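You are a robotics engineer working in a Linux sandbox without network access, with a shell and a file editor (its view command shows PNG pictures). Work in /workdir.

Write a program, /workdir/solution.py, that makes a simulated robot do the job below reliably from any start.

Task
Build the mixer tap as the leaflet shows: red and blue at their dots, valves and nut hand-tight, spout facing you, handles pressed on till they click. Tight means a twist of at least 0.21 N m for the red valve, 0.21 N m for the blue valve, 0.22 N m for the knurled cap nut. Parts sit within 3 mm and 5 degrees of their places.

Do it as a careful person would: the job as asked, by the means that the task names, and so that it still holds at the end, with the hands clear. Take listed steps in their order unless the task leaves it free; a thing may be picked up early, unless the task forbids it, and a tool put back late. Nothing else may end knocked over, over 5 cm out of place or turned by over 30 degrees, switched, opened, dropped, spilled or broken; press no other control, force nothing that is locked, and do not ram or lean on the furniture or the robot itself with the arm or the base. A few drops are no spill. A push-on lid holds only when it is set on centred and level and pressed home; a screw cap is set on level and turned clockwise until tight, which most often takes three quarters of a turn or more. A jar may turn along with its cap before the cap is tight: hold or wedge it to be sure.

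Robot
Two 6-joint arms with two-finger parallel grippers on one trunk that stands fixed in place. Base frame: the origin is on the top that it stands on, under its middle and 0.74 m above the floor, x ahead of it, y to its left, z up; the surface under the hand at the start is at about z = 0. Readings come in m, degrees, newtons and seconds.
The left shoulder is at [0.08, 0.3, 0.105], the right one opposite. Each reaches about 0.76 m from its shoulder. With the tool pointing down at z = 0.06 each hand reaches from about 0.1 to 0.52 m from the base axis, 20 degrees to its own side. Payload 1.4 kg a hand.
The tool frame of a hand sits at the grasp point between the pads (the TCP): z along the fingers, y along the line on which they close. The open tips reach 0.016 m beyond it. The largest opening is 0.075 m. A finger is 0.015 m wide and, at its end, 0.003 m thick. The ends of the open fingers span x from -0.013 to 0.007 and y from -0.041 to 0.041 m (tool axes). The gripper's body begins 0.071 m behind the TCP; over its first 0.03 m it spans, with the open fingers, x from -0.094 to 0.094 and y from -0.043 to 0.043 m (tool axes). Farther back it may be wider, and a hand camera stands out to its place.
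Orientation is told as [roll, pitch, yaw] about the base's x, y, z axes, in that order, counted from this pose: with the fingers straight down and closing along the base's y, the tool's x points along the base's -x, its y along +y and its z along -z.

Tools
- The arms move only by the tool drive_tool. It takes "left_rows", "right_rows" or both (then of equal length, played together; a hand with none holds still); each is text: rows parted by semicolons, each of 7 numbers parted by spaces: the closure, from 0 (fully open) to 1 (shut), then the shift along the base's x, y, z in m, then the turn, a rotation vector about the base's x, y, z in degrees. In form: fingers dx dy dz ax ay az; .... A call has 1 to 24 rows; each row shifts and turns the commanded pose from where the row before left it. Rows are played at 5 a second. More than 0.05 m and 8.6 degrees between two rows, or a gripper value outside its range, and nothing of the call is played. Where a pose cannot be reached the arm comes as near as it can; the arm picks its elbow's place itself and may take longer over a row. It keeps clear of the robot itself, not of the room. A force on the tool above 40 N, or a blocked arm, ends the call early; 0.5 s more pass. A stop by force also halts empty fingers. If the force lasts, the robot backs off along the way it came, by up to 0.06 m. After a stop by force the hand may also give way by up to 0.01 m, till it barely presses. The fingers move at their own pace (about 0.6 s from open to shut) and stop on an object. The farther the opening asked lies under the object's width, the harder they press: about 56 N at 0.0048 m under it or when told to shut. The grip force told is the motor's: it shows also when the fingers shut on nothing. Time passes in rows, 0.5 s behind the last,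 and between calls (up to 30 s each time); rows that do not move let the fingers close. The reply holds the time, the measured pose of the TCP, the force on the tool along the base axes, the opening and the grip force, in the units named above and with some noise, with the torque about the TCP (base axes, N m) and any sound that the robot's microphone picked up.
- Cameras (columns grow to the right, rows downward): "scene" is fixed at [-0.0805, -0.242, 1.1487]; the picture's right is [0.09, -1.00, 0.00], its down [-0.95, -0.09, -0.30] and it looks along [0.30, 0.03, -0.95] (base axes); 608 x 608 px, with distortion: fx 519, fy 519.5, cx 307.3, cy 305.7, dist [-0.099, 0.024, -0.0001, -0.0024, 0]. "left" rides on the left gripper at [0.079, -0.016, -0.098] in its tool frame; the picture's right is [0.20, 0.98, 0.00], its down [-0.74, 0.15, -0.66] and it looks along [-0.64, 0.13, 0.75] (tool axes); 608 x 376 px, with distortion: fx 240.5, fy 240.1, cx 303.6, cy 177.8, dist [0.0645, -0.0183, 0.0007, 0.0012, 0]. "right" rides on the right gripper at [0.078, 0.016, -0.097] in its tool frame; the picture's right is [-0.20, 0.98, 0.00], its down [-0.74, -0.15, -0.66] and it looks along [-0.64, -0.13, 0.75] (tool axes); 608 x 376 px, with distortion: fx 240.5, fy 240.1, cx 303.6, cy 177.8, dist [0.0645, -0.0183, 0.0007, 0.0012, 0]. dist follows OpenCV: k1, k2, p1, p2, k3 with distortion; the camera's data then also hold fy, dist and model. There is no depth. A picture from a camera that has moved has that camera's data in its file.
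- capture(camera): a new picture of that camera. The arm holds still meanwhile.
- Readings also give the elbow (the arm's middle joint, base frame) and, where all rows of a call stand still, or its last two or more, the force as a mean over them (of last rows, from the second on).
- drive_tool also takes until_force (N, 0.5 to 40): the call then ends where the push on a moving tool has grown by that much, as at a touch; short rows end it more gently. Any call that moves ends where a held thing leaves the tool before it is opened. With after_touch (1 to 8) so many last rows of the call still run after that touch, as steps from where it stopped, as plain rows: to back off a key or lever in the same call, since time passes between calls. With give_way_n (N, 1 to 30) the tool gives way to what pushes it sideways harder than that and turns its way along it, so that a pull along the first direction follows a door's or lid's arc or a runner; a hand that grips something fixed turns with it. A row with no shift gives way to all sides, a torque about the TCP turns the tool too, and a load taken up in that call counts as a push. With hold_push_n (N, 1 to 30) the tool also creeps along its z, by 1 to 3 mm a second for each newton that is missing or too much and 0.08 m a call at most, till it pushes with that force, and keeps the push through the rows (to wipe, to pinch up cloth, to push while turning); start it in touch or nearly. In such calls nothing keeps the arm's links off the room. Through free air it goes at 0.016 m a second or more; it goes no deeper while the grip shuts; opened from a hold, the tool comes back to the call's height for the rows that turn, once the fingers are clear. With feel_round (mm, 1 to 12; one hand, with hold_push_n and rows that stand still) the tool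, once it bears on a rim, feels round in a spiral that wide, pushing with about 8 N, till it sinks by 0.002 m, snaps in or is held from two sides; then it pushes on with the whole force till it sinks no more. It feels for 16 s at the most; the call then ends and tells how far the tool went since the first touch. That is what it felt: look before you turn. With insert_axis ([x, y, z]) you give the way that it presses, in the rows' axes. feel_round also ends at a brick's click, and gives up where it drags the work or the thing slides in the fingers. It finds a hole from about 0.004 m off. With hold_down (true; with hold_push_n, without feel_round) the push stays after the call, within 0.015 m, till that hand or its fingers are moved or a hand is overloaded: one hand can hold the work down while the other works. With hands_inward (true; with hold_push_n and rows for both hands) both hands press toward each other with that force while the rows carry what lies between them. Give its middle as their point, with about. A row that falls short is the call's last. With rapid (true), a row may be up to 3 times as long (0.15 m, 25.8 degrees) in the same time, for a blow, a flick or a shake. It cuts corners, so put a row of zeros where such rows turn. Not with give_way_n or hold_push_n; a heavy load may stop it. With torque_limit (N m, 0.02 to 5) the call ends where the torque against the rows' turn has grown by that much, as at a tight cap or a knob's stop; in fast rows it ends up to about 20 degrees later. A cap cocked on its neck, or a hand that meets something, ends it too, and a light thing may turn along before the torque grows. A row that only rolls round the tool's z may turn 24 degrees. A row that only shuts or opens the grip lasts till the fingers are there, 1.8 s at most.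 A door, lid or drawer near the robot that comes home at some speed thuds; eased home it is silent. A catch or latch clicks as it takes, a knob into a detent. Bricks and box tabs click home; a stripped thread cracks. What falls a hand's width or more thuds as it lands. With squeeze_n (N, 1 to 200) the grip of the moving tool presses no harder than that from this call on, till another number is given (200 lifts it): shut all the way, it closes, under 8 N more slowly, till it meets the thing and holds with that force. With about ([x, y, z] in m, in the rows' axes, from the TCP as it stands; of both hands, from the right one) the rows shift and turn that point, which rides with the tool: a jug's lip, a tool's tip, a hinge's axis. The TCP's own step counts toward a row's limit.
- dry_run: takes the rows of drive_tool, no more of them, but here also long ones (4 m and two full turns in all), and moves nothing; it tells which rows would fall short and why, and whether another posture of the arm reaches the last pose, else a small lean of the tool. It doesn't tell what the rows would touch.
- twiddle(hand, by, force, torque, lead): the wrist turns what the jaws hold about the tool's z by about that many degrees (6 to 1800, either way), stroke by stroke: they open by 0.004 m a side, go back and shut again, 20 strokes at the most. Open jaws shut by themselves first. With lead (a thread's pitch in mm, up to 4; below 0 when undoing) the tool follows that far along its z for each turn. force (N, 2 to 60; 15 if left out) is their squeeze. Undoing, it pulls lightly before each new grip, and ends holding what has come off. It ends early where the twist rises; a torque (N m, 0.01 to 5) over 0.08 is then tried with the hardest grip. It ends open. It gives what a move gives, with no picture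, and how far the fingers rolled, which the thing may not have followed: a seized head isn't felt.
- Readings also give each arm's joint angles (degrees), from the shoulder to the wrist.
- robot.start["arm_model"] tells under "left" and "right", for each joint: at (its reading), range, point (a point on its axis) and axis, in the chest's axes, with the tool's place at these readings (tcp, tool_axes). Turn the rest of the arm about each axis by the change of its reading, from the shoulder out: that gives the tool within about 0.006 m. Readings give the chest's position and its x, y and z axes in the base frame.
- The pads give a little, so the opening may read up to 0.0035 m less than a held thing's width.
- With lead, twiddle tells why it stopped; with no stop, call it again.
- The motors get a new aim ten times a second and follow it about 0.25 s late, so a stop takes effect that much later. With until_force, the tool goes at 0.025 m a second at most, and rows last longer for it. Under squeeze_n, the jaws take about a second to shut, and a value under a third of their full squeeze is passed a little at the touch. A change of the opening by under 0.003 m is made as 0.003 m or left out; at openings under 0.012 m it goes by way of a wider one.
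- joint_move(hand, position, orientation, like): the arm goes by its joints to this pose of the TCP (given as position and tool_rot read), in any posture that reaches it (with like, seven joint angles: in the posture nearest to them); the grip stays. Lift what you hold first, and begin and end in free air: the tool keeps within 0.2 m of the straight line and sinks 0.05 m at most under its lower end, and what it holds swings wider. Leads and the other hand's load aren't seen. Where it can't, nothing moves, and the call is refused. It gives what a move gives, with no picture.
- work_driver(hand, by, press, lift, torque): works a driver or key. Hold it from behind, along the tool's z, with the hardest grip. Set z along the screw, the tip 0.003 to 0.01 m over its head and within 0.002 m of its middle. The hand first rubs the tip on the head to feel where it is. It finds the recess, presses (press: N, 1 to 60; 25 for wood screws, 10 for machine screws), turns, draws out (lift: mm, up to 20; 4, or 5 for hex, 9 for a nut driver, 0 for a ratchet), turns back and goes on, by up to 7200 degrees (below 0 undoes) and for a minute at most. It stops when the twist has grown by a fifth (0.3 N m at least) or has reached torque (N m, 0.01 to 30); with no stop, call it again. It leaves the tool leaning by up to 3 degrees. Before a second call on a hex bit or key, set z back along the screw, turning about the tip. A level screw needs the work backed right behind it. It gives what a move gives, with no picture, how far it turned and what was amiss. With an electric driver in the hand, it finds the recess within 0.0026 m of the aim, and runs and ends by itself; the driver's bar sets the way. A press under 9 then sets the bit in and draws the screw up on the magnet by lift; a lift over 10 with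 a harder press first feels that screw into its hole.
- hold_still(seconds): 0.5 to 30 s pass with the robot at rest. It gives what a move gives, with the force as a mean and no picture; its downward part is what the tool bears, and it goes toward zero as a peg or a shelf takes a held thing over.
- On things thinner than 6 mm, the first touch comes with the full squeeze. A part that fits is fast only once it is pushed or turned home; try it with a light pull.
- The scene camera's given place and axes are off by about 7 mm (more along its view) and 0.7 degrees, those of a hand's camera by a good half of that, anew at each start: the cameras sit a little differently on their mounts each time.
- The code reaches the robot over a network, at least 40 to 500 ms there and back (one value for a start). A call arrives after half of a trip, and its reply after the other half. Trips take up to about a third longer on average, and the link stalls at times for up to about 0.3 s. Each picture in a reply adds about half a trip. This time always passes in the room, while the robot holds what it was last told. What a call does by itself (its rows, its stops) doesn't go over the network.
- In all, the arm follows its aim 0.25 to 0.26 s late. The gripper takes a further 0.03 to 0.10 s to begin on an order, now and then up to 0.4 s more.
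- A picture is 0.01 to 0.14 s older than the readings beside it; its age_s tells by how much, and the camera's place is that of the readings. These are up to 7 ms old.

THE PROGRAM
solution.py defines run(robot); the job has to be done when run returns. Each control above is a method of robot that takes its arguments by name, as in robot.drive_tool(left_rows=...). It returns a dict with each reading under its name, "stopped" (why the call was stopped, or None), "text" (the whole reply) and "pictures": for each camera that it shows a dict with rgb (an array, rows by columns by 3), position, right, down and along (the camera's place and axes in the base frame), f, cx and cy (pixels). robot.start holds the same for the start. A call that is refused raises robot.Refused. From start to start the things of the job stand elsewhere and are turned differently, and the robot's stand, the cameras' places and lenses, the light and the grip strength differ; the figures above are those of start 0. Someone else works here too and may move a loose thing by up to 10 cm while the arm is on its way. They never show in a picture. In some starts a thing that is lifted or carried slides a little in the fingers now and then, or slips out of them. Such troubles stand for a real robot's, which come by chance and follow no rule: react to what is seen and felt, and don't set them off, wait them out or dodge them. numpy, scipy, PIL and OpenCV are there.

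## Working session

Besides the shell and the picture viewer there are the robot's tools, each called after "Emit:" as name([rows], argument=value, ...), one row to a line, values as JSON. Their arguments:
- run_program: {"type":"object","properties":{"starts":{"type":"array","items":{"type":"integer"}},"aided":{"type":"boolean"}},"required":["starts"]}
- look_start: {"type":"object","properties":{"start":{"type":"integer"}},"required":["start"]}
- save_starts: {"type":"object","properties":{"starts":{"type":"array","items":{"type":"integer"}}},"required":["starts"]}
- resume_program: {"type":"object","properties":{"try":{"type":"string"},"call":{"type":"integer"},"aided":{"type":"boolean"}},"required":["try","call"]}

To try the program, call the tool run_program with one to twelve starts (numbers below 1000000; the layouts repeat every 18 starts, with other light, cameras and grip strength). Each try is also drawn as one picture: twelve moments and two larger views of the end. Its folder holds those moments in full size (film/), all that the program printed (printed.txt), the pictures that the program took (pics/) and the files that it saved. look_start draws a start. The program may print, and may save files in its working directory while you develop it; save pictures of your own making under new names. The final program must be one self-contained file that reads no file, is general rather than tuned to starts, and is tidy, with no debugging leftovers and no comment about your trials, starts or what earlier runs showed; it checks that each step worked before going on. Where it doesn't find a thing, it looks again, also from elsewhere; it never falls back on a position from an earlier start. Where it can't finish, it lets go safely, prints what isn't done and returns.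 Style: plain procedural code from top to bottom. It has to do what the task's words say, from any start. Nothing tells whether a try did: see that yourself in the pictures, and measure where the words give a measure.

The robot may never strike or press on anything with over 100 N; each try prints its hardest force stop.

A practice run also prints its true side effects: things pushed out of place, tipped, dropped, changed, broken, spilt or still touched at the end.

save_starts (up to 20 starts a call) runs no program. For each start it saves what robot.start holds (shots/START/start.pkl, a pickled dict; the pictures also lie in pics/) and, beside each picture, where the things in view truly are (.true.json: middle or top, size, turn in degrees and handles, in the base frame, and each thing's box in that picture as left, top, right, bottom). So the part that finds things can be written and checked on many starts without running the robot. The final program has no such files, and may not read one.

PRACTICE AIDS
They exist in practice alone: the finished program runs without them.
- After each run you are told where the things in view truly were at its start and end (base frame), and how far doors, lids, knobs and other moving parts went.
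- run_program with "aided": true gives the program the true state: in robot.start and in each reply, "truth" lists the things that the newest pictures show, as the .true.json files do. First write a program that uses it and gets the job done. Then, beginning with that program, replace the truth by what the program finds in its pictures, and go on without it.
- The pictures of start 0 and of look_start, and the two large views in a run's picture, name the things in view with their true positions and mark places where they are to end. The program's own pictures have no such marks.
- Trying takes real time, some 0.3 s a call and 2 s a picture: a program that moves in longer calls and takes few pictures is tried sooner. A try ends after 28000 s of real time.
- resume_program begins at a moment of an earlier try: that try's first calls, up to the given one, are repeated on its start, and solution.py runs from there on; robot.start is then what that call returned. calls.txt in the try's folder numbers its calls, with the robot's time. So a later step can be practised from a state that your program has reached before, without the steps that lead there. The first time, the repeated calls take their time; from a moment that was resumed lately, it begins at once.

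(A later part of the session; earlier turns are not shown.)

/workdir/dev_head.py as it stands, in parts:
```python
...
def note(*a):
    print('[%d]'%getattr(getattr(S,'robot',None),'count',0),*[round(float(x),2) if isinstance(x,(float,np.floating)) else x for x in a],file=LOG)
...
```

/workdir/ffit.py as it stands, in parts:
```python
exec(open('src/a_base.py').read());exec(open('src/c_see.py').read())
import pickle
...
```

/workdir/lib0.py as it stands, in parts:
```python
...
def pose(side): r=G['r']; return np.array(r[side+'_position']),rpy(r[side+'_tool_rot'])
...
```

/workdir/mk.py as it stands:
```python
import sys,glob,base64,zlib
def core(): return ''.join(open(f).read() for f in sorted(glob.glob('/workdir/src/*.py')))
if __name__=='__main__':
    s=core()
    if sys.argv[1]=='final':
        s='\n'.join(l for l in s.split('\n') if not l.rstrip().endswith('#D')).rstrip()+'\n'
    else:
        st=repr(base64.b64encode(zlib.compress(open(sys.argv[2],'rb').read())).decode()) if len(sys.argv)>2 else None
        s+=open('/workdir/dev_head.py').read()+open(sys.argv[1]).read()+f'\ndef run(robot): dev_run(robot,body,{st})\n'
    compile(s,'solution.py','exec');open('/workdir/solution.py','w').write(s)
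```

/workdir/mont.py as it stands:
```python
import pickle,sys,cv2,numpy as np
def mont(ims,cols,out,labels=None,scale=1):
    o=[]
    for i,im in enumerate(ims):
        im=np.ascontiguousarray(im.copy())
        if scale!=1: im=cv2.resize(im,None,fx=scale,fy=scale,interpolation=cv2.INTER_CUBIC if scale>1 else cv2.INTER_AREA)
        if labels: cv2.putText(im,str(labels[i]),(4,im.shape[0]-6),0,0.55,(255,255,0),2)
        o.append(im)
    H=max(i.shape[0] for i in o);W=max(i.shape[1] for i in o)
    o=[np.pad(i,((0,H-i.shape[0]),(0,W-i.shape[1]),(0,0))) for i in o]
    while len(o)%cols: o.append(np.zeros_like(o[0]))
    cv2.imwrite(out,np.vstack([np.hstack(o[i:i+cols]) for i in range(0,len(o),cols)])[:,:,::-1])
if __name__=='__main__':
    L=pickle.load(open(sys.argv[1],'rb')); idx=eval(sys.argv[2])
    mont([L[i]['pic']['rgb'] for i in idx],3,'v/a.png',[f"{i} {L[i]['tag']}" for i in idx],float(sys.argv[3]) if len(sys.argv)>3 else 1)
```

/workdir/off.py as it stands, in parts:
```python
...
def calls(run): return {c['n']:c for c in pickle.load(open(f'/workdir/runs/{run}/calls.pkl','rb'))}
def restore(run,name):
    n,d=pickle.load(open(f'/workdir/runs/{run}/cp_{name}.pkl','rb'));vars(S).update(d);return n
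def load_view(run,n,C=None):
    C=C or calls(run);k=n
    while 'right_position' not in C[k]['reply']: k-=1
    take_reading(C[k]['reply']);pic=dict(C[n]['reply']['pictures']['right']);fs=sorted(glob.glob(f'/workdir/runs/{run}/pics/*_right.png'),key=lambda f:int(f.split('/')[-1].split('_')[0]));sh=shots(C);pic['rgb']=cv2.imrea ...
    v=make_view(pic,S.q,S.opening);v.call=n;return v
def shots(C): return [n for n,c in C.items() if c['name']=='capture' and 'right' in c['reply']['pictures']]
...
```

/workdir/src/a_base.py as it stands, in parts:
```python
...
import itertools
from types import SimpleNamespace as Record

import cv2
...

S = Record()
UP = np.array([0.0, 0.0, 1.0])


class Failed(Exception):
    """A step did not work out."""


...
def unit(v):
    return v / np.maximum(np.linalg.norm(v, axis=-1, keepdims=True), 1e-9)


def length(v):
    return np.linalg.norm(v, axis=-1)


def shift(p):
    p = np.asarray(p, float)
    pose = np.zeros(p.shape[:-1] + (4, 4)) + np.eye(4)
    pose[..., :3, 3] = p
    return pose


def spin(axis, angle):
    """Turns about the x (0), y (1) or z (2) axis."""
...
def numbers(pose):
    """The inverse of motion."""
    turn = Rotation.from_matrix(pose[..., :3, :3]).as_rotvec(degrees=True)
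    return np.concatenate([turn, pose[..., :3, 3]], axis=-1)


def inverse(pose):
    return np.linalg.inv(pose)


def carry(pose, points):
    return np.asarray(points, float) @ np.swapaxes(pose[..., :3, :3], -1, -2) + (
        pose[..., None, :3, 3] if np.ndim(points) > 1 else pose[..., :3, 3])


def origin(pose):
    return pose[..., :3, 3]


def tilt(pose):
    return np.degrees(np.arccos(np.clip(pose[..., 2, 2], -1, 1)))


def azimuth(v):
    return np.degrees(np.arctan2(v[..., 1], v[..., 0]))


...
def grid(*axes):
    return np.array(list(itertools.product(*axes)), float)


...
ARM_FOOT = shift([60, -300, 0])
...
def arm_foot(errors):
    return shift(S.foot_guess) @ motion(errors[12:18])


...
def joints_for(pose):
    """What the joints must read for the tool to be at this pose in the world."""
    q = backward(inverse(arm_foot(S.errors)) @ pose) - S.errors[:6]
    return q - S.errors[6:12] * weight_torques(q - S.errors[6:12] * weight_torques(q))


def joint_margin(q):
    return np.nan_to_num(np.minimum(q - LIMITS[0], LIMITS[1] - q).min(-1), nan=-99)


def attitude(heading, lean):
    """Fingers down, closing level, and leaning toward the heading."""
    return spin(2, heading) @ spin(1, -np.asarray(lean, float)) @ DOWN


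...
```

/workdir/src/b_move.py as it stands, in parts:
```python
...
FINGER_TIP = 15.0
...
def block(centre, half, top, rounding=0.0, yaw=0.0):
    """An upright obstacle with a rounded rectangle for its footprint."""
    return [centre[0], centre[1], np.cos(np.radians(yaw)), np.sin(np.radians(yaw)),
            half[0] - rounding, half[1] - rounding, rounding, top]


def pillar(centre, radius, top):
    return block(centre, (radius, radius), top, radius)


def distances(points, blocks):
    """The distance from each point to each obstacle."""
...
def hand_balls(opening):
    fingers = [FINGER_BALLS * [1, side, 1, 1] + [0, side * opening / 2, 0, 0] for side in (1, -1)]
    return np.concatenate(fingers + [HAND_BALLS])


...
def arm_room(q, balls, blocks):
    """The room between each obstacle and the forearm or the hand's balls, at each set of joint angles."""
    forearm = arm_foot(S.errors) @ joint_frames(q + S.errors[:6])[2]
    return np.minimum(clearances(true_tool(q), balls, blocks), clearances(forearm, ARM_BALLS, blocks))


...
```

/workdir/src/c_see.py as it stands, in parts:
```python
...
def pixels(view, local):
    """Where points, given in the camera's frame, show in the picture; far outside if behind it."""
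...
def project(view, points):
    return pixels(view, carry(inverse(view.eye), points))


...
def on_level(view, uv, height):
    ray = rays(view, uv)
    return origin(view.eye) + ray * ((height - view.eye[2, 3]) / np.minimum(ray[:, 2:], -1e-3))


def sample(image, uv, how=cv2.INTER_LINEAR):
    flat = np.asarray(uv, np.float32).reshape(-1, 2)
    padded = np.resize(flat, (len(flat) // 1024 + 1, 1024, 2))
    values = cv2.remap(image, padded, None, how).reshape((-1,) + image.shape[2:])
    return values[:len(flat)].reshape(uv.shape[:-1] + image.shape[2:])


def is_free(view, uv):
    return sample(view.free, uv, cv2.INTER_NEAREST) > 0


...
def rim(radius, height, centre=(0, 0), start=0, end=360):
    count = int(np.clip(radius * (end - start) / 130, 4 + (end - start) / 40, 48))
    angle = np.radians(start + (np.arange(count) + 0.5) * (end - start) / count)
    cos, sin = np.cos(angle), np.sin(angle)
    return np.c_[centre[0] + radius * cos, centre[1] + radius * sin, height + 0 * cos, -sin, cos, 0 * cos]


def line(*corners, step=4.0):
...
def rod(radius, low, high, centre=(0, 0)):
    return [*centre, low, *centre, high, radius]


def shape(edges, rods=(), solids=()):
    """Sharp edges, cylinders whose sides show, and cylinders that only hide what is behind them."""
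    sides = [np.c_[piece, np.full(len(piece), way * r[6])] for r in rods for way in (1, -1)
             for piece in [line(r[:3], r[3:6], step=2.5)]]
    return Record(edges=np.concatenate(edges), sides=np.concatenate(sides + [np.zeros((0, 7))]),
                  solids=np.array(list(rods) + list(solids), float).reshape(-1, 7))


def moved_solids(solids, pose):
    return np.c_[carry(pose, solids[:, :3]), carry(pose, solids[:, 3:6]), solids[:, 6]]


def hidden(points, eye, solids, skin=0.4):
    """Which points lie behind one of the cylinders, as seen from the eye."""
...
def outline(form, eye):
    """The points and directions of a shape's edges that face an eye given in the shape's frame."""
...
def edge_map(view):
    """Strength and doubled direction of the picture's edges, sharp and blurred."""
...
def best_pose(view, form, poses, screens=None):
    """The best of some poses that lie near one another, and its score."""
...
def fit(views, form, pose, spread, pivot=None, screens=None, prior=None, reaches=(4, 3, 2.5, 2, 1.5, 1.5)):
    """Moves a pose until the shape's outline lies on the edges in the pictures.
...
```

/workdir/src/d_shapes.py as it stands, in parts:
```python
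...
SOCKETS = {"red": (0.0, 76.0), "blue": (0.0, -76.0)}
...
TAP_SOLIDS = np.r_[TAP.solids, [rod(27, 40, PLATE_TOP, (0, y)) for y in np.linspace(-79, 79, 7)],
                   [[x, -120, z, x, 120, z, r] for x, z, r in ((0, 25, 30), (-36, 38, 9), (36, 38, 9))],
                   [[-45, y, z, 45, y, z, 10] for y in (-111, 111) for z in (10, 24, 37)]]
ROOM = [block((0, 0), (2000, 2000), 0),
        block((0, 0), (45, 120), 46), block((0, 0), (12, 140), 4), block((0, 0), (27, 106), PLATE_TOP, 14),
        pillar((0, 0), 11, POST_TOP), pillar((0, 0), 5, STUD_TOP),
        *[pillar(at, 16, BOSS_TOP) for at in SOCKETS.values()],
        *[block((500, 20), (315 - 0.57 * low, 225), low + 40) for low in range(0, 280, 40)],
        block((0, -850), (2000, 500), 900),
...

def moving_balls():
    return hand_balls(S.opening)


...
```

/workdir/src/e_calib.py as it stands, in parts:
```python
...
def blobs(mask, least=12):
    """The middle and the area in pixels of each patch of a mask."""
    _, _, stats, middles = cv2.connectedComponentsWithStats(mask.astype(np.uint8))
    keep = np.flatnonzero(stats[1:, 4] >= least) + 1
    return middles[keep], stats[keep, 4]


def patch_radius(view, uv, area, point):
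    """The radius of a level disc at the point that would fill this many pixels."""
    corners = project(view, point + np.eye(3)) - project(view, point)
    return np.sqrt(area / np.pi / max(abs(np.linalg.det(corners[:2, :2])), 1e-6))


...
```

View /workdir/v/a.png

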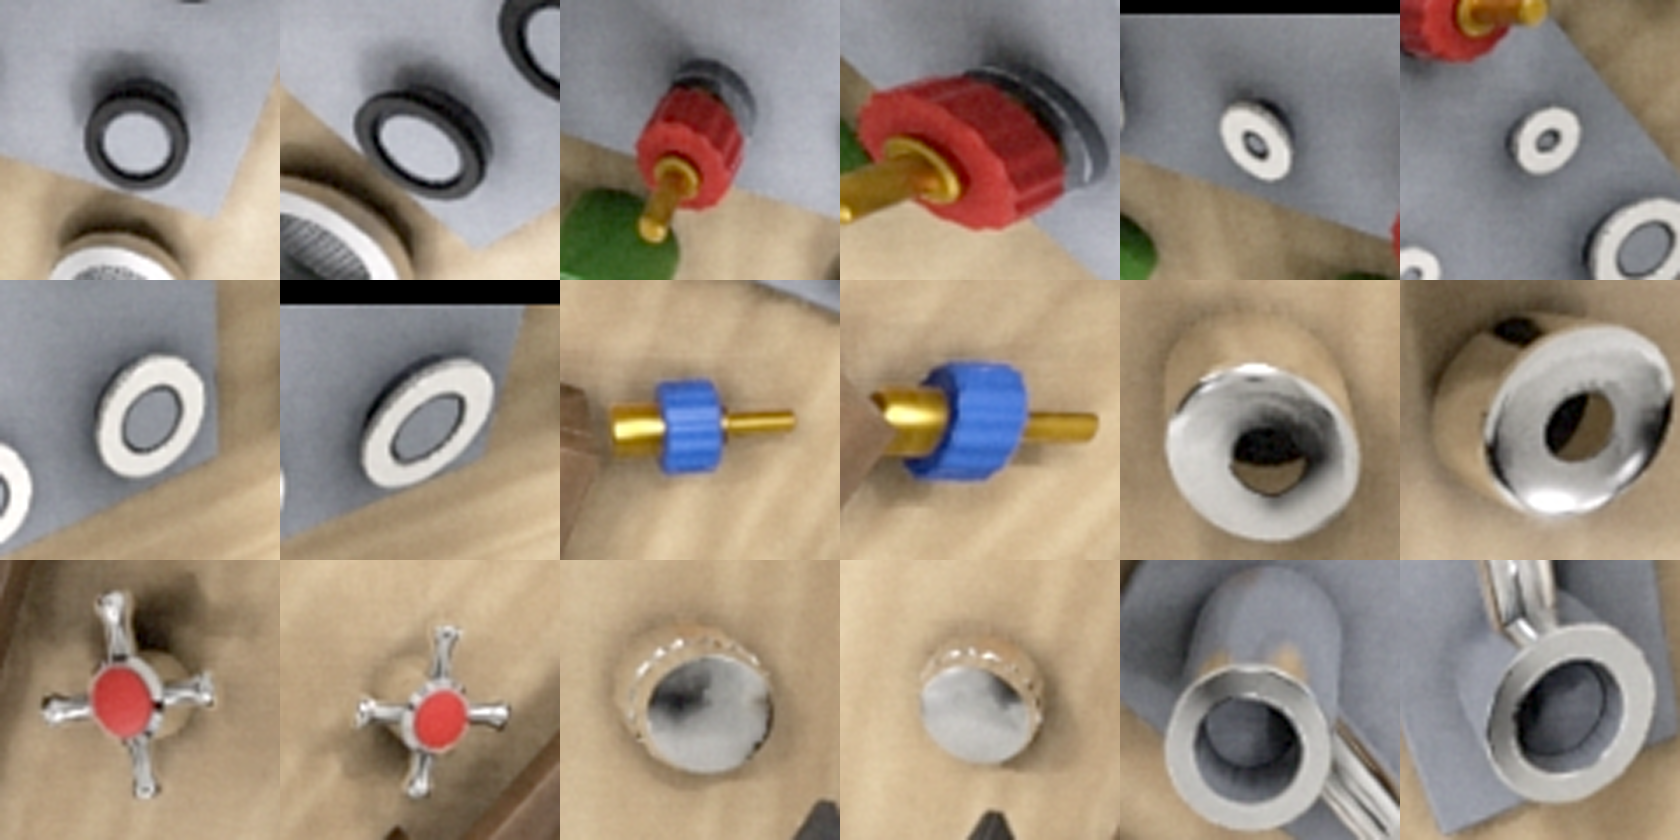

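```bash
cd /workdir && python - <<'E'
s=open('src/d_shapes.py').read()
s=s[:s.index('def moving_balls')]
s+='''def flat_ring(outer, inner, height):
    return shape([rim(outer, height), rim(inner, height), rim(outer, 0)], solids=[rod(outer, 0, height)])


def kind(name, form, height, grips=(), squeeze=40.0, colour=None, symmetry=0, bulk=None):
    """A kind of thing. A grip is a level on its axis, its width there and how far the tips may reach past it."""
    return Record(name=name, form=form, height=height, grips=grips, squeeze=squeeze, colour=colour,
                  symmetry=symmetry, bulk=form.solids if bulk is None else np.array(bulk, float))


SPOKES = [[9 * x, 9 * y, 20.3, 25 * x, 25 * y, 20.3, 2.7] for x, y in ((1, 0), (0, 1), (-1, 0), (0, -1))]
TUBE_PATH = [(18, 19), (40, 26), (80, 60), (105, 62), (117, 50), (117, 30)]
TUBE = [[a[0], 0, a[1], b[0], 0, b[1], 7.5] for a, b in zip(TUBE_PATH, TUBE_PATH[1:])]
VALVE = shape([rim(8.4, 0), rim(14.9, 16.1), rim(14.9, 33.7), rim(7, 37.7), rim(3.6, 62)],
              [rod(8.4, 0, 16.1), rod(15.1, 16.1, 33.7), rod(7, 33.7, 37.7), rod(3.7, 37.7, 62)])
HANDLE = shape([rim(8.4, 27.9), rim(10.9, 0)], [rod(10.9, 0, 17)] + SPOKES, [rod(10.9, 16, 25), rod(8.4, 24, 27.9)])
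KINDS = {k.name: k for k in [
    kind("washer", flat_ring(17, 11.3, 5), 5, [(2.5, 34, 3.5), (2.5, 34, 2)], 5),
    kind("small ring", flat_ring(11.15, 4.3, 4), 4, [(2, 22.3, 3), (2, 22.3, 1.5)], 25),
    kind("large ring", flat_ring(19.15, 11.3, 4), 4, [(2, 38.3, 3), (2, 38.3, 1.5)], 25),
    kind("shroud", shape([rim(20.6, 46), rim(7.5, 46), rim(22.6, 0)], [rod(22.5, 0, 44)], [rod(20.6, 40, 46)]),
         46, [(30, 45, 9)]),
    kind("nut", shape([rim(15.5, 19.3), rim(17.7, 0)], [rod(17.7, 0, 16)], [rod(15, 15, 19.3), rod(6, 18, 22)]),
         22, [(9, 36, 5.5)]),
    kind("spout", shape([rim(18, 49.5), rim(11.3, 49.5), rim(18, 0)], [rod(18, 0, 49.5)] + TUBE),
         49.5, [(34, 36, 12)], 200, symmetry=1),
    *[kind(colour + " valve", VALVE, 62, [(25, 30.5, 6), (8, 17, 5), (50, 7.5, 4)], colour=colour)
      for colour in SOCKETS],
    *[kind(colour + " handle", HANDLE, 28, [(19, 22, 5)], colour=colour, symmetry=4) for colour in SOCKETS]]}

PEGS = [(x, y, r) for x, r in ((-100, 15), (-33, 13.5), (35, 9), (100, 15)) for y in (-32, 32)]
TRAY = kind("tray", shape([line((-135, -62.5, 10), (135, -62.5, 10), (135, 62.5, 10), (-135, 62.5, 10),
                                (-135, -62.5, 10), step=8)], solids=[rod(r, 10, 21.5, (x, y)) for x, y, r in PEGS]), 10)
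REST = kind("rest", shape([line((-100, -35, 8), (100, -35, 8), (100, 35, 8), (-100, 35, 8), (-100, -35, 8), step=8)],
                          solids=[rod(11, 8, 30, (-55, 0)), rod(9, 8, 46, (55, 0))]), 8)
SLABS = {"tray": (135, 62.5), "rest": (100, 35)}


def thing(sort, pose):
    return Record(kind=sort, pose=pose, fitted=False)


def blocks_of(item):
    """A thing as obstacles."""
    blocks = []
    for solid in moved_solids(item.kind.bulk, item.pose):
        a, b, radius = solid[:3], solid[3:6], solid[6]
        level = length(unit(b - a)[:2])
        half = length((b - a)[:2]) / 2 + radius * np.sqrt(max(1 - level**2, 0))
        blocks.append(block((a + b) / 2, (half, radius), max(a[2], b[2]) + radius * level,
                            min(half, radius) * (level < 0.7), azimuth(b - a)))
    if item.kind.name in SLABS:
        blocks.append(block(origin(item.pose), SLABS[item.kind.name], item.kind.height, 0, azimuth(item.pose[:3, 0])))
    return blocks


def balls_of(sort):
    """Balls along the rims of a thing's cylinders."""
    balls = []
    for solid in sort.bulk:
        a, b, radius = solid[:3], solid[3:6], solid[6]
        across = np.linalg.svd((b - a)[None])[2][1:]
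        size = min(radius, length(b - a) / 2, 5)
        circle = rim(radius - size, 0)[::2, :2] @ across if radius > 8 else np.zeros((1, 3))
        for middle in (a + size * unit(b - a), b - size * unit(b - a)):
            balls.append(np.c_[middle + circle, np.full(len(circle), size if radius > 8 else radius)])
    return np.concatenate(balls)


def moving_balls():
    balls = hand_balls(S.opening)
    if S.held:
        load = balls_of(S.held.kind)
        balls = np.r_[balls, np.c_[carry(S.hold, load[:, :3]), load[:, 3]]]
    return balls


def obstacles(without=None):
    base = origin(arm_foot(S.errors)) - origin(ARM_FOOT)
    blocks = [block((0, 0), (2000, 2000), S.unknown), pillar(base, 55, 900), pillar(origin(arm_foot(S.errors)), 55, 90)]
    return blocks + ROOM + [b for item in S.things if item not in (without, S.held) for b in blocks_of(item)]


def screens(without=None):
    """The cylinders that may hide something from the camera."""
    return np.concatenate([TAP_SOLIDS] + [moved_solids(item.kind.form.solids, item.pose)
                                          for item in S.things if item is not without])


'''
s=s.replace("ROOM = [block((0, 0), (2000, 2000), 0),\n        block","ROOM = [block")
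open('src/d_shapes.py','w').write(s)
s=open('src/a_base.py').read()
s=s.replace("from types import SimpleNamespace as Record\n","").replace('''S = Record()
UP = np.array([0.0, 0.0, 1.0])


class Failed(Exception):
    """A step did not work out."""
''','''
class Record:
    """A bundle of named values."""

    def __init__(self, **values):
        self.__dict__.update(values)


class Failed(Exception):
    """A step did not work out."""


S = Record()
UP = np.array([0.0, 0.0, 1.0])
''')
open('src/a_base.py','w').write(s)
E
cat > src/g_plan.py <<'E'
# ---------------------------------------------------------------- choosing a grasp

def grasp(grip, lean):
    """The pose of the tool in the frame of the part that it holds."""
    level, _, reach = grip
    corner = 0.5 + 2.5 * np.clip(lean / 30, -1, 1) * (reach < 4)
    return shift([0, 0, level]) @ attitude(0, lean) @ shift([-corner, 0, reach - FINGER_TIP])


def pose_costs(poses, rise, opening, blocks):
    """How awkward it is to come down by so much to each of these poses of the tool; infinite where it can't be."""
    q = joints_for(poses)
    high = joints_for(shift(rise * UP) @ poses)
    margin = np.minimum(joint_margin(q), joint_margin(high))
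    stretch = np.nan_to_num(np.minimum(q[:, 2], high[:, 2]))
    costs = np.full(len(poses), np.inf)
    good = np.flatnonzero((margin > 5) & (stretch > 30))
    if len(good):
        balls = hand_balls(opening)
        balls[:, 3] += np.clip((-balls[:, 2] - 10) / 16, 0, 4)
        room = arm_room(q[good], balls, blocks)
        costs[good] = (np.where(room.min(1) > -0.6, 0, np.inf) + (np.clip(1 - room / 7, 0, 2) ** 2).sum(1) * 4
                       + np.clip(1 - margin[good] / 20, 0, 1) * 2 + np.clip(1 - stretch[good] / 60, 0, 1) * 3
                       + (q[good, 5] / 130) ** 2 + ((q[good, 4] - 90) / 50) ** 2)
    return costs


def nearby(blocks, point, radius=520):
    return [b for b, gap in zip(blocks, distances(point, blocks)) if gap < (radius if b[7] > 150 else 190)]


def level_frame(pose):
    """The same pose, turned about its own axis until its y axis is level."""
    return pose @ spin(2, azimuth(pose[2, :2])) if 20 < tilt(pose) < 160 else pose


def grasp_plans(item, pose, goals, rise, grips):
    """Ways to take a part from a pose and bring it to one of the goal poses, the easiest first."""
    sort = item.kind
    headings = np.arange(45, 360, 90) if sort.symmetry == 4 else np.arange(0, 360, 10)
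    frame = pose if sort.symmetry else level_frame(pose)
    blocks = obstacles(item)
    own = [blocks_of(thing(sort, p))[1:] * (sort.symmetry == 1) for p in (pose, goals[0])]
    there, here = nearby(blocks, origin(pose)) + own[0], nearby(blocks, origin(goals[0])) + own[1]
    plans = []
    for rank, grip in enumerate(grips):
        for lean in np.arange(-175, 180, 7.5 if tilt(pose) < 20 else 10) + 5:
            holds = spin(2, headings) @ grasp(grip, lean)
            picks = frame @ holds
            steep = 180 - tilt(picks)
            bank = np.degrees(np.arcsin(abs(picks[:, 2, 1])))
            usable = (steep < 62) & (bank < 22)
            if not usable.any() or (180 - tilt(goals @ holds[0])).min() > 75 and not sort.symmetry:
                continue
            holds, picks = holds[usable], picks[usable]
            gaps = (5.5, 3)
            cost = np.array([pose_costs(picks, 45, grip[1] + 2 * gap, there) + 6 / gap for gap in gaps])
            gap = np.take(gaps, cost.argmin(0))
            cost = cost.min(0) + (steep[usable] / 45) ** 2 + (bank[usable] / 12) ** 2 + 2.5 * rank
            choices = np.argsort(cost)[:len(cost) if sort.symmetry == 1 else 1]
            for i in choices[np.isfinite(cost[choices])]:
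                places = goals @ holds[i]
                steep_there = 180 - tilt(places)
                total = cost[i] + pose_costs(places, rise, grip[1] + 8, here) + ((steep_there - 8) / 25) ** 2
                if np.isfinite(total.min()):
                    plans.append(Record(cost=total.min(), grip=grip, gap=gap[i], pick=picks[i],
                                        place=places[total.argmin()], lean=lean))
    return sorted(plans, key=lambda plan: plan.cost)


E
cat > dev_truth.py <<'E'
NAMES={'black sealing washer':'washer','valve shroud':'shroud','small white ring':'small ring','large white ring':'large ring','swivel spout':'spout','red valve':'red valve','blue valve':'blue valve','red-capped handle':'red handle','blue-capped handle':'blue handle','knurled cap nut':'nut'}
def tap_in_base():
    f=origin(ARM_FOOT)-origin(arm_foot(S.errors));return np.array([348 if f[0]>323 else 298,round(f[1]/50)*50,0])
def truth_things(truth):
    out=[];tap=tap_in_base()
    for t in truth:
        if t['name'] in NAMES: out.append((NAMES[t['name']],np.array(t['centre'])*1e3-tap,t['yaw'],t['tilt'],np.array(t['foot_top_z'])*1e3))
    return out
E
python - <<'E'
import pickle
for r in ('010_start4','010_start2','010_start6','010_start9'):
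    C=pickle.load(open(f'/workdir/runs/{r}/calls.pkl','rb'))
    T={}
    for c in C:
        for t in c['reply'].get('truth') or []: T[t['name']]=t
    for n in ('red valve','blue valve','swivel spout','grey spout rest'): print(r,T.get(n))
    print([n for n in T if 'tray' in n or 'grey' in n])
E
```

```text
010_start4 {'name': 'red valve', 'centre': [0.327, 0.12, 0.041], 'size': [0.031, 0.031, 0.062], 'yaw': -91.0, 'tilt': 0, 'foot_top_z': [0.01, 0.072]}
010_start4 {'name': 'blue valve', 'centre': [0.431, -0.025, 0.016], 'size': [0.031, 0.031, 0.062], 'yaw': -160.0, 'tilt': 90, 'foot_top_z': [0.0, 0.031]}
010_start4 {'name': 'swivel spout', 'centre': [0.458, -0.244, 0.045], 'size': [0.036, 0.145, 0.073], 'yaw': -178.0, 'tilt': 2, 'foot_top_z': [0.007, 0.083]}
010_start4 {'name': 'grey spout rest', 'centre': [0.458, -0.235, 0.023], 'size': [0.2, 0.07, 0.046], 'yaw': -88.0, 'tilt': 0, 'foot_top_z': [0.0, 0.046]}
['grey parts board', 'grey spout rest']
010_start2 {'name': 'red valve', 'centre': [0.345, -0.021, 0.026], 'size': [0.031, 0.031, 0.062], 'yaw': 138.0, 'tilt': 90, 'foot_top_z': [0.01, 0.041]}
010_start2 {'name': 'blue valve', 'centre': [0.274, -0.098, 0.016], 'size': [0.031, 0.031, 0.062], 'yaw': -76.0, 'tilt': 90, 'foot_top_z': [0.0, 0.031]}
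010_start2 {'name': 'swivel spout', 'centre': [0.459, -0.318, 0.045], 'size': [0.036, 0.145, 0.073], 'yaw': 167.0, 'tilt': 2, 'foot_top_z': [0.007, 0.083]}
010_start2 {'name': 'grey spout rest', 'centre': [0.461, -0.309, 0.023], 'size': [0.2, 0.07, 0.046], 'yaw': -103.0, 'tilt': 0, 'foot_top_z': [0.0, 0.046]}
['grey spout rest', 'grey parts board']
010_start6 {'name': 'red valve', 'centre': [0.322, -0.099, 0.016], 'size': [0.031, 0.031, 0.062], 'yaw': -34.0, 'tilt': 90, 'foot_top_z': [0.0, 0.031]}
010_start6 {'name': 'blue valve', 'centre': [0.429, -0.119, 0.016], 'size': [0.031, 0.031, 0.062], 'yaw': 150.0, 'tilt': 90, 'foot_top_z': [0.0, 0.031]}
010_start6 {'name': 'swivel spout', 'centre': [0.48, -0.305, 0.045], 'size': [0.036, 0.145, 0.073], 'yaw': -177.0, 'tilt': 2, 'foot_top_z': [0.007, 0.083]}
010_start6 {'name': 'grey spout rest', 'centre': [0.48, -0.296, 0.023], 'size': [0.2, 0.07, 0.046], 'yaw': -87.0, 'tilt': 0, 'foot_top_z': [0.0, 0.046]}
['grey spout rest', 'grey parts board']
010_start9 {'name': 'red valve', 'centre': [0.3, 0.12, 0.025], 'size': [0.031, 0.031, 0.062], 'yaw': 87.0, 'tilt': 90, 'foot_top_z': [0.006, 0.044]}
010_start9 {'name': 'blue valve', 'centre': [0.331, 0.059, 0.016], 'size': [0.031, 0.031, 0.062], 'yaw': -123.0, 'tilt': 90, 'foot_top_z': [0.0, 0.031]}
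010_start9 {'name': 'swivel spout', 'centre': [0.418, -0.123, 0.045], 'size': [0.036, 0.145, 0.073], 'yaw': 177.0, 'tilt': 2, 'foot_top_z': [0.007, 0.083]}
010_start9 {'name': 'grey spout rest', 'centre': [0.418, -0.113, 0.023], 'size': [0.2, 0.07, 0.046], 'yaw': -93.0, 'tilt': 0, 'foot_top_z': [0.0, 0.046]}
['grey spout rest', 'grey parts board']
```

```bash
cd /workdir && cat > t.py <<'E'
exec(open('off.py').read())
ims=[]
for run in ('008_start0','008_start1','010_start2','010_start4','010_start6','010_start9'):
  restore(run,'sur');C=calls(run);sh=shots(C)
  vs=[load_view(run,n,C) for n in sh]
  xs,ys=np.arange(-350,300,2.),np.arange(-360,440,2.)
  P=np.stack(np.broadcast_arrays(xs[::-1,None],ys[None,::-1],8.),-1)
  L=[];W=[]
  for v in vs:
    uv=project(v,P.reshape(-1,3)).reshape(P.shape[:2]+(2,));ok=is_free(v,uv)&(length(P-origin(v.eye))<420)
    sub=P[::4,::4].reshape(-1,3);h=hidden(sub,origin(v.eye),TAP_SOLIDS,-4).reshape(P[::4,::4].shape[:2])
    ok&=cv2.resize(h.astype('uint8'),P.shape[1::-1],interpolation=cv2.INTER_NEAREST)==0
    c=sample(v.rgb,uv).astype(np.float32);c[~ok]=np.nan;L.append(c)
  import warnings;warnings.simplefilter('ignore')
  M=np.nan_to_num(np.nanmedian(L,0));ims.append(M.astype('uint8'))
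  w=np.nanmedian(np.array(L).reshape(-1,3),0);print(run,w,np.log(w/w[1]))
mont(ims,3,'v/a.png',scale=1.5)
E
python t.py
```

```text
008_start0 [150. 130.  94.] [ 0.14  0.   -0.32]
008_start1 [165. 140.  96.] [ 0.16  0.   -0.38]
010_start2 [159. 125.  89.] [ 0.24  0.   -0.34]
010_start4 [164. 139. 109.] [ 0.17  0.   -0.24]
010_start6 [170. 146. 115.] [ 0.15  0.   -0.24]
010_start9 [145. 132. 104.] [ 0.09  0.   -0.24]
```

View /workdir/v/a.png

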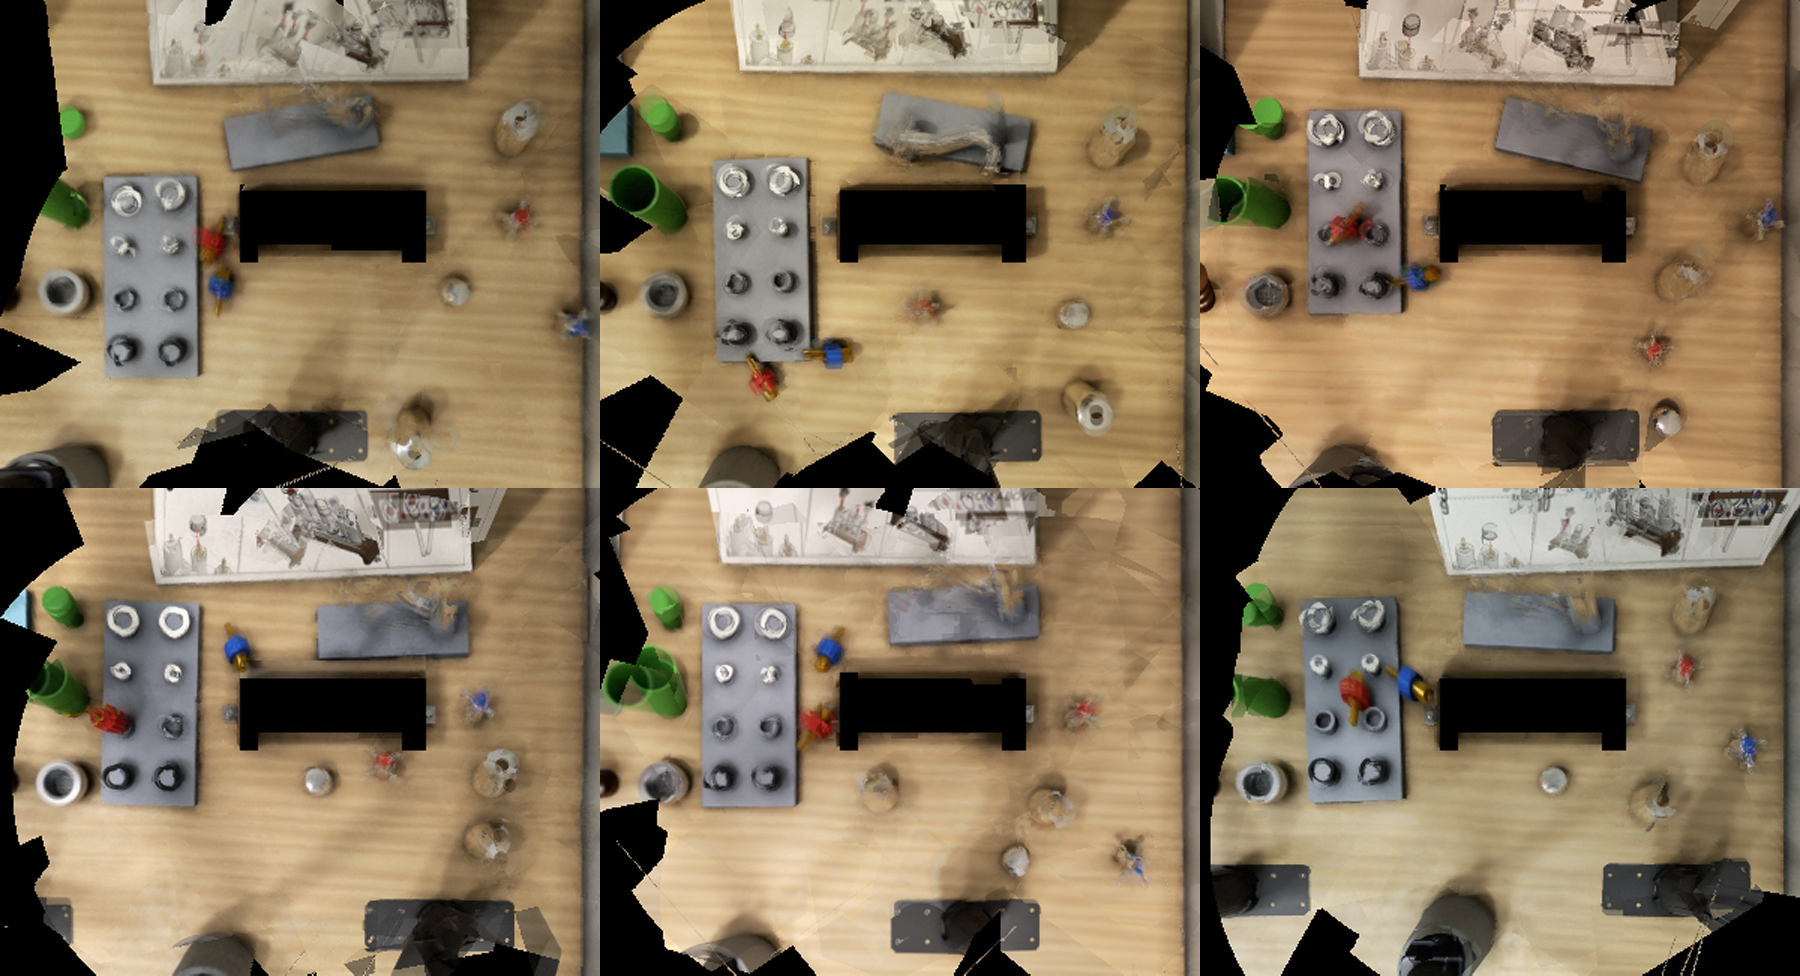

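```bash
cd /workdir && cat > src/f_find.py <<'E'
# ---------------------------------------------------------------- finding the loose things

MAP_X, MAP_Y = np.arange(-360, 301, 2.0), np.arange(-350, 401, 2.0)


def tones(rgb):
    """Redness, blueness and brightness on a log scale, counted from the table's."""
    r, g, b = np.moveaxis(np.log(rgb + np.float32(6)), -1, 0)
    return np.stack([r - g, b - g, g], axis=-1) - S.table_tone


def has_colour(rgb, colour):
    red, blue, light = np.moveaxis(tones(rgb), -1, 0)
    plain = blue - red > 0.27
    return {"plain": plain, "grey": (blue - red > 0.36) & (light < 0.3) & (light > -0.7) & (blue > 0.2),
            "white": plain & (light > 0.1), "black": light < -0.55,
            "red": (red > 0.3) & (blue > -0.05), "blue": (blue > 0.55) & (red < -0.3),
            "brass": (blue < -0.2) | (light > 0.4)}[colour]


def uncovered(view, solids):
    """The free part of a picture without what these cylinders cover."""
    free = view.free.copy()
    circle = rim(1, 0)[:, :2]
    for solid in solids:
        across = circle @ np.linalg.svd((solid[3:6] - solid[:3])[None])[2][1:] * (solid[6] + 2)
        local = carry(inverse(view.eye), np.r_[solid[:3] + across, solid[3:6] + across])
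        if local[:, 2].max() > 20:
            cv2.fillConvexPoly(free, cv2.convexHull(pixels(view, local).clip(-3000, 3000).astype(np.int32)), 0)
    return free


def table_map(views):
    """The table from above: at each place the middle one of the colours that the pictures show there."""
    places = grid(MAP_X, MAP_Y, [8])
    layers = np.full((len(views), len(places), 3), np.inf, np.float32)
    for layer, view in zip(layers, views):
        uv = project(view, places)
        seen = (sample(uncovered(view, TAP_SOLIDS), uv, cv2.INTER_NEAREST) > 0) & (length(places - origin(view.eye)) < 430)
        layer[seen] = sample(view.rgb, uv[seen])
    count = np.isfinite(layers[..., 0]).sum(0)
    layers.sort(axis=0)
    middle = np.nan_to_num(layers[np.maximum(count - 1, 0) // 2, np.arange(len(places))], posinf=0)
    return middle.reshape(len(MAP_X), len(MAP_Y), 3), (count > 0).reshape(len(MAP_X), len(MAP_Y))


def find_slab(evidence, half, yaws, border=(8, 8, 8)):
    """The pose of the rectangle that is most marked on the map inside and least along its border."""
    reach = int(max(half) / 2) + 12
    offsets = grid(*[np.arange(-reach, reach + 1) * 2.0] * 2, [0])
    best, best_score = None, 0.0
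    for yaw in yaws:
        x, y, _ = carry(spin(2, -yaw), offsets).T
        inside = (abs(x) < half[0]) & (abs(y) < half[1])
        around = (x > -half[0] - border[0]) & (x < half[0] + border[1]) & (abs(y) < half[1] + border[2]) & ~inside
        kernel = (inside / inside.sum() - around / around.sum()).reshape(2 * reach + 1, -1)
        scores = cv2.filter2D(evidence.astype(np.float32), -1, kernel, borderType=cv2.BORDER_CONSTANT)
        i, j = np.unravel_index(scores.argmax(), scores.shape)
        if scores[i, j] > best_score:
            best, best_score = shift([MAP_X[i], MAP_Y[j], 0]) @ spin(2, yaw), scores[i, j]
    note("slab", half, best_score, numbers(best))  #D
    return best if best_score > 0.4 else None


def circle_seeds(view, free, radii, height, count):
    """Where level circles of these radii and this height may lie, by the votes of the picture's edges."""
    field = edge_map(view)
    strength = length(field) * free
    rows, columns = np.nonzero(strength > 0.25)
    angle = np.arctan2(field[rows, columns, 1], field[rows, columns, 0]) / 2
    uv = np.c_[columns, rows]
    if len(uv) == 0:
        return np.zeros((0, 3))
    points = on_level(view, uv, height)
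    along = on_level(view, uv + np.c_[-np.sin(angle), np.cos(angle)], height) - points
    weights = strength[rows, columns] * np.minimum(length(along), 3) * (length(points - origin(view.eye)) < 400)
    normal = np.cross(unit(along), UP)
    votes = sum(np.histogram2d(*(points + way * r * normal)[:, :2].T, (MAP_X, MAP_Y), weights=weights)[0]
                for r in radii for way in (1, -1))
    votes = cv2.GaussianBlur(votes, (0, 0), 0.7)
    peaks = np.argwhere((votes == cv2.dilate(votes, np.ones((7, 7)))) & (votes > 0.12 * sum(radii)))
    peaks = peaks[np.argsort(-votes[tuple(peaks.T)])[:count]]
    return np.c_[MAP_X[peaks[:, 0]] + 1, MAP_Y[peaks[:, 1]] + 1, np.full(len(peaks), height)]


def colour_seeds(view, free, colour, height, smallest, largest):
    mask = has_colour(cv2.GaussianBlur(view.rgb, (0, 0), 0.8), colour) & (free > 0)
    points = [(on_level(view, uv, height)[0], uv, area) for uv, area in zip(*blobs(mask))]
    return [point for point, uv, area in points if smallest < patch_radius(view, uv, area, point) < largest]


def paint_share(view, sort, pose):
    """How much of a thing's marked points shows the colours that it should."""
    shares = []
    for colour, points in sort.paint:
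        uv = project(view, carry(pose, points))
        uv = uv[is_free(view, uv)]
        shares.append(has_colour(sample(view.rgb, uv), colour).mean() if len(uv) else 0.7)
    return np.mean(shares)


def judge(view, sort, poses, spread, hiding):
    """Fits a thing at the best of some poses and tells how well the picture bears it out."""
    groups = [best_pose(view, sort.form, shift(NEAR) @ pose, hiding) for pose in poses]
    pose = max(groups, key=lambda group: group[1])[0]
    found = fit([view], sort.form, pose, spread, shift(carry(pose, sort.middle)), hiding, reaches=(3, 2, 1.5, 1.5))
    whole = len(outline(sort.form, origin(inverse(found.pose) @ view.eye))[0])
    found.share = found.count / max(whole, 1)
    found.score = found.match * min(0.25 + paint_share(view, sort, found.pose), 1) * min(found.share / 0.6, 1)
    return found


NEAR = grid(*[np.arange(-4.5, 4.6, 1.5)] * 2, [0])


def lying(point, level, yaws):
    """Poses of a part on its side with this level of its axis at the point."""
    return shift(point) @ spin(2, yaws) @ spin(1, 90) @ shift([0, 0, -level])


def guesses(view, free, sort):
    """Groups of poses, one group for each place in the picture where such a thing may be."""
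    if sort.name.endswith("valve"):
        return [poses for height, largest in ((15.3, 30), (25.3, 30))
                for point in colour_seeds(view, free, sort.colour, height, 9, largest)
                for poses in [np.r_[lying(point, 25, np.arange(0, 360, 12)), [shift(point * [1, 1, 0] + (height - 15.3) * UP)]]]] + [
            [shift(point - 25 * UP)] for point in colour_seeds(view, free, sort.colour, 35, 9, 30)]
    if sort.name.endswith("handle"):
        return [shift(point - 28 * UP) @ spin(2, np.arange(0, 90, 8))
                for point in colour_seeds(view, free, sort.colour, 28, 4, 12)]
    top = sort.form.edges[0, 2]
    radii = np.unique(length(sort.form.edges[sort.form.edges[:, 2] == top, :2]).round(1))
    yaws = np.arange(0, 360, 7) if sort.symmetry else [0]
    return [shift(point - top * UP) @ spin(2, yaws)
            for support in sort.supports for point in circle_seeds(view, free, radii, support + top, 3)]


def sightings(view, sort, hiding):
    free = uncovered(view, hiding)
    found = [judge(view, sort, poses, [3, 3, 8, 4, 4, 2], hiding) for poses in guesses(view, free, sort)]
    return [f for f in found if f.score > 0.3]


E
python - <<'E'
s=open('/workdir/src/d_shapes.py').read()
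s=s.replace('''def kind(name, form, height, grips=(), squeeze=40.0, colour=None, symmetry=0, bulk=None):
    """A kind of thing. A grip is a level on its axis, its width there and how far the tips may reach past it."""
    return Record(name=name, form=form, height=height, grips=grips, squeeze=squeeze, colour=colour,
                  symmetry=symmetry, bulk=form.solids if bulk is None else np.array(bulk, float))
''','''def kind(name, form, height, grips=(), squeeze=40.0, paint=(), supports=(0,), colour=None, symmetry=0):
    """A kind of thing. A grip is a level on its axis, its width there and how far the tips may reach past it."""
    return Record(name=name, form=form, height=height, grips=grips, squeeze=squeeze, supports=supports,
                  paint=[(shade, points[:, :3]) for shade, points in paint], colour=colour, symmetry=symmetry,
                  middle=np.array([0, 0, height / 2]), bulk=form.solids)
''')
a=s.index('KINDS = ');b=s.index('PEGS =')
s=s[:a]+'''KINDS = {k.name: k for k in [
    kind("washer", flat_ring(17, 11.3, 5), 5, [(2.5, 34, 3.5), (2.5, 34, 2)], 5, [("black", rim(14, 5))], (0, 18)),
    kind("small ring", flat_ring(11.15, 4.3, 4), 4, [(2, 22.3, 3), (2, 22.3, 1.5)], 25, [("white", rim(8, 4))], (0, 18)),
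    kind("large ring", flat_ring(19.15, 11.3, 4), 4, [(2, 38.3, 3), (2, 38.3, 1.5)], 25, [("white", rim(15, 4))], (0, 18)),
    kind("shroud", shape([rim(20.6, 46), rim(7.5, 46), rim(22.6, 0)], [rod(22.5, 0, 44)], [rod(20.6, 40, 46)]),
         46, [(30, 45, 9)], 40, [("plain", rim(14, 46))]),
    kind("nut", shape([rim(15.5, 19.3), rim(17.7, 0)], [rod(17.7, 0, 16)], [rod(15, 15, 19.3), rod(6, 18, 22)]),
         22, [(9, 36, 5.5)], 40, [("plain", np.r_[rim(4, 21.5), rim(11, 20.5)])]),
    kind("spout", shape([rim(18, 49.5), rim(11.3, 49.5), rim(18, 0)], [rod(18, 0, 49.5)] + TUBE),
         49.5, [(34, 36, 12)], 200, [("plain", rim(14.5, 49.5))], (8,), symmetry=1),
    *[kind(colour + " valve", VALVE, 62, [(25, 30.5, 6), (8, 17, 5), (50, 7.5, 4)], 40,
           [(colour, rim(10, 25)), ("brass", line((0, 0, 46), (0, 0, 60), step=2))], colour=colour) for colour in SOCKETS],
    *[kind(colour + " handle", HANDLE, 28, [(19, 22, 5)], 40, [(colour, rim(5, 28))], colour=colour, symmetry=4)
      for colour in SOCKETS]]}

'''+s[b:]
open('/workdir/src/d_shapes.py','w').write(s)
E
cat > d1.py <<'E'
exec(open('off.py').read());exec(open('dev_truth.py').read())
for run in sys.argv[1:]:
  restore(run,'cal');C=calls(run);sh=shots(C)
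  vs=[load_view(run,n,C) for n in sh]
  T={}
  for c in C.values():
    for t in c['reply'].get('truth') or []: T[(t['name'],tuple(t['centre']))]=t
  TT=truth_things(T.values());tap=tap_in_base()
  t0=time.time();M,seen=table_map(vs)
  S.table_tone=0;S.table_tone=np.median(tones(M[seen]),0)
  g=has_colour(M,'grey')&seen
  find_slab(g,(135,62.5),np.arange(-20,21,1));find_slab(g,(100,35),np.arange(50,131,2));find_slab(has_colour(M,'white')&seen,(8,215),np.arange(-15,16,1),(10,0,12))
  print([(t['name'],np.array(t['centre'])*1e3-tap,t['yaw']) for t in T.values() if 'grey' in t['name']],time.time()-t0)
  for name,sort in KINDS.items():
    t0=time.time();F=[f for v in vs for f in sightings(v,sort,TAP_SOLIDS)]
    F.sort(key=lambda f:-f.score);cl=[]
    for f in F:
        p=carry(f.pose,sort.middle)
        for c in cl:
            if length((c[0]-p)[:2])<16: c[1].append(f.score);break
        else: cl.append((p,[f.score]))
    o=[]
    for p,s in sorted(cl,key=lambda c:-sum(c[1]))[:4]:
        d=min([length((t[1]-p)) for t in TT if t[0]==name]+[999])
        o.append('%s%.0f n%d mx%.2f sum%.1f'%('OK' if d<12 or name=='spout' and d<62 else 'xx%s'%p.round(),d,len(s),max(s),sum(s)))
    print(' ',name,'%.1fs'%(time.time()-t0),' | '.join(o))
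E
python d1.py 008_start0 010_start4
```

```text
[0] slab (135, 62.5) 0.88 [  0.   0.   0. -70. 238.   0.]
[0] slab (100, 35) 0.79 [  0.   0. 100. 122.  38.   0.]
[0] slab (8, 215) 0.72 [  0.   0.   3. 202.  20.   0.]
[('grey spout rest', array([123.,  37.,  23.]), -80.0), ('grey parts board', array([-71., 239.,  11.]), -90.0)] 0.7271804809570312
  washer 1.8s OK3 n7 mx0.97 sum6.6 | OK3 n6 mx0.96 sum5.6 | xx[-108.  200.    2.]66 n12 mx0.57 sum5.4 | xx[-79. 144.   1.]113 n7 mx0.57 sum3.5
  small ring 1.5s xx[-22. 214.   3.]23 n6 mx1.00 sum5.9 | OK2 n5 mx1.00 sum4.9 | xx[-163.  281.    3.]128 n5 mx0.78 sum3.6 | xx[-292. -102.    2.]401 n4 mx0.68 sum2.4
  large ring 1.7s OK2 n11 mx1.00 sum10.2 | OK1 n5 mx1.00 sum4.4 | xx[-96. 213.   1.]127 n4 mx0.61 sum1.8 | xx[-295. -101.    1.]447 n3 mx0.64 sum1.7
  shroud 0.9s OK3 n5 mx0.80 sum3.4 | xx[ 12. 182.  22.]411 n5 mx0.61 sum2.5 | xx[144. -27.  23.]220 n4 mx0.50 sum1.8 | xx[ -2. 199.  22.]414 n3 mx0.64 sum1.8
  nut 0.7s xx[-101.  207.   11.]375 n9 mx0.79 sum4.8 | OK2 n6 mx0.82 sum3.7 | xx[-165.  209.    8.]384 n4 mx0.75 sum2.8 | xx[ 39. 207.  11.]396 n4 mx0.70 sum2.6
  spout 5.4s OK56 n11 mx0.91 sum8.0 | xx[ -1. 193.  29.]208 n4 mx0.69 sum2.2 | xx[ -6. 170.  31.]194 n2 mx0.70 sum1.4 | xx[ 217. -143.   33.]195 n3 mx0.51 sum1.2
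  red valve 1.1s OK1 n21 mx0.84 sum14.2
  blue valve 1.3s OK5 n28 mx0.89 sum20.0 | xx[-67. 150.  15.]26 n1 mx0.78 sum0.8 | xx[-83. 121.  41.]35 n1 mx0.53 sum0.5
  red handle 0.4s OK1 n9 mx0.84 sum6.4 | xx[-28. 164.  14.]410 n2 mx0.60 sum1.0 | xx[-89. 449.  14.]700 n1 mx0.46 sum0.5 | xx[-33. 144.  14.]391 n1 mx0.44 sum0.4
  blue handle 0.2s OK3 n4 mx0.79 sum2.9 | xx[-84. 145.  14.]467 n2 mx0.61 sum1.2
[0] slab (135, 62.5) 0.78 [  0.   0.  -1.  12. 238.   0.]
[0] slab (100, 35) 0.82 [  0.   0.  92. 110. -84.   0.]
[0] slab (8, 215) 0.88 [  0.   0.   3. 188.  18.   0.]
[('grey parts board', array([ 11., 238.,  11.]), -91.0), ('grey spout rest', array([110., -85.,  23.]), -88.0)] 0.7497940063476562
  washer 2.0s OK2 n9 mx1.00 sum7.8 | OK1 n6 mx0.97 sum5.3 | xx[-99.   4.  20.]204 n5 mx0.40 sum1.8 | xx[-85. 229.   3.]28 n2 mx0.88 sum1.6
  small ring 1.7s xx[ 50. 203.   5.]16 n9 mx1.00 sum7.9 | xx[-85. 279.   3.]134 n6 mx0.79 sum4.0 | xx[ 60. 283.   3.]26 n3 mx0.98 sum2.6 | xx[110. 205.  20.]64 n5 mx0.63 sum2.6
  large ring 1.9s OK1 n10 mx1.00 sum9.6 | OK3 n8 mx1.00 sum7.7 | xx[-90.  21.   2.]272 n15 mx0.51 sum5.3 | xx[ -75. -222.   20.]464 n7 mx0.58 sum3.2
  shroud 0.9s OK2 n6 mx0.90 sum4.4 | OK2 n6 mx0.83 sum4.4 | xx[ 93. 198.  22.]450 n5 mx0.58 sum2.4 | xx[ 94. 246.  22.]496 n4 mx0.52 sum1.7
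  nut 0.8s OK1 n13 mx0.93 sum8.5 | xx[-86. 211.  11.]196 n5 mx0.74 sum3.3 | xx[119. 207.  10.]285 n5 mx0.64 sum2.8 | xx[118. 268.  10.]330 n5 mx0.57 sum2.7
  spout 5.6s OK58 n8 mx0.87 sum5.9 | xx[ 86. 250.  29.]345 n6 mx0.55 sum2.7 | xx[-160. -198.   33.]289 n5 mx0.60 sum2.4 | xx[ 85. 193.  29.]289 n4 mx0.55 sum1.9
  red valve 1.3s OK1 n15 mx0.95 sum12.7 | xx[-15. 285.  32.]19 n2 mx0.77 sum1.5 | xx[-62. -73.  15.]347 n2 mx0.38 sum0.7 | xx[ -8. 303.  15.]44 n1 mx0.66 sum0.7
  blue valve 1.3s OK3 n20 mx0.98 sum14.2 | xx[ 69. 109.  41.]33 n4 mx0.41 sum1.5 | xx[1325. -121.   41.]999 n1 mx0.49 sum0.5 | xx[ 97. 139.  16.]20 n1 mx0.40 sum0.4
  red handle 0.4s OK1 n10 mx0.84 sum7.7 | xx[736. 301.  14.]893 n1 mx0.40 sum0.4 | xx[ 278. -102.   14.]354 n1 mx0.40 sum0.4 | xx[482. 154.  14.]601 n1 mx0.33 sum0.3
  blue handle 0.4s OK2 n13 mx0.90 sum10.0 | xx[ 76. 122.  14.]325 n4 mx0.75 sum2.5
```

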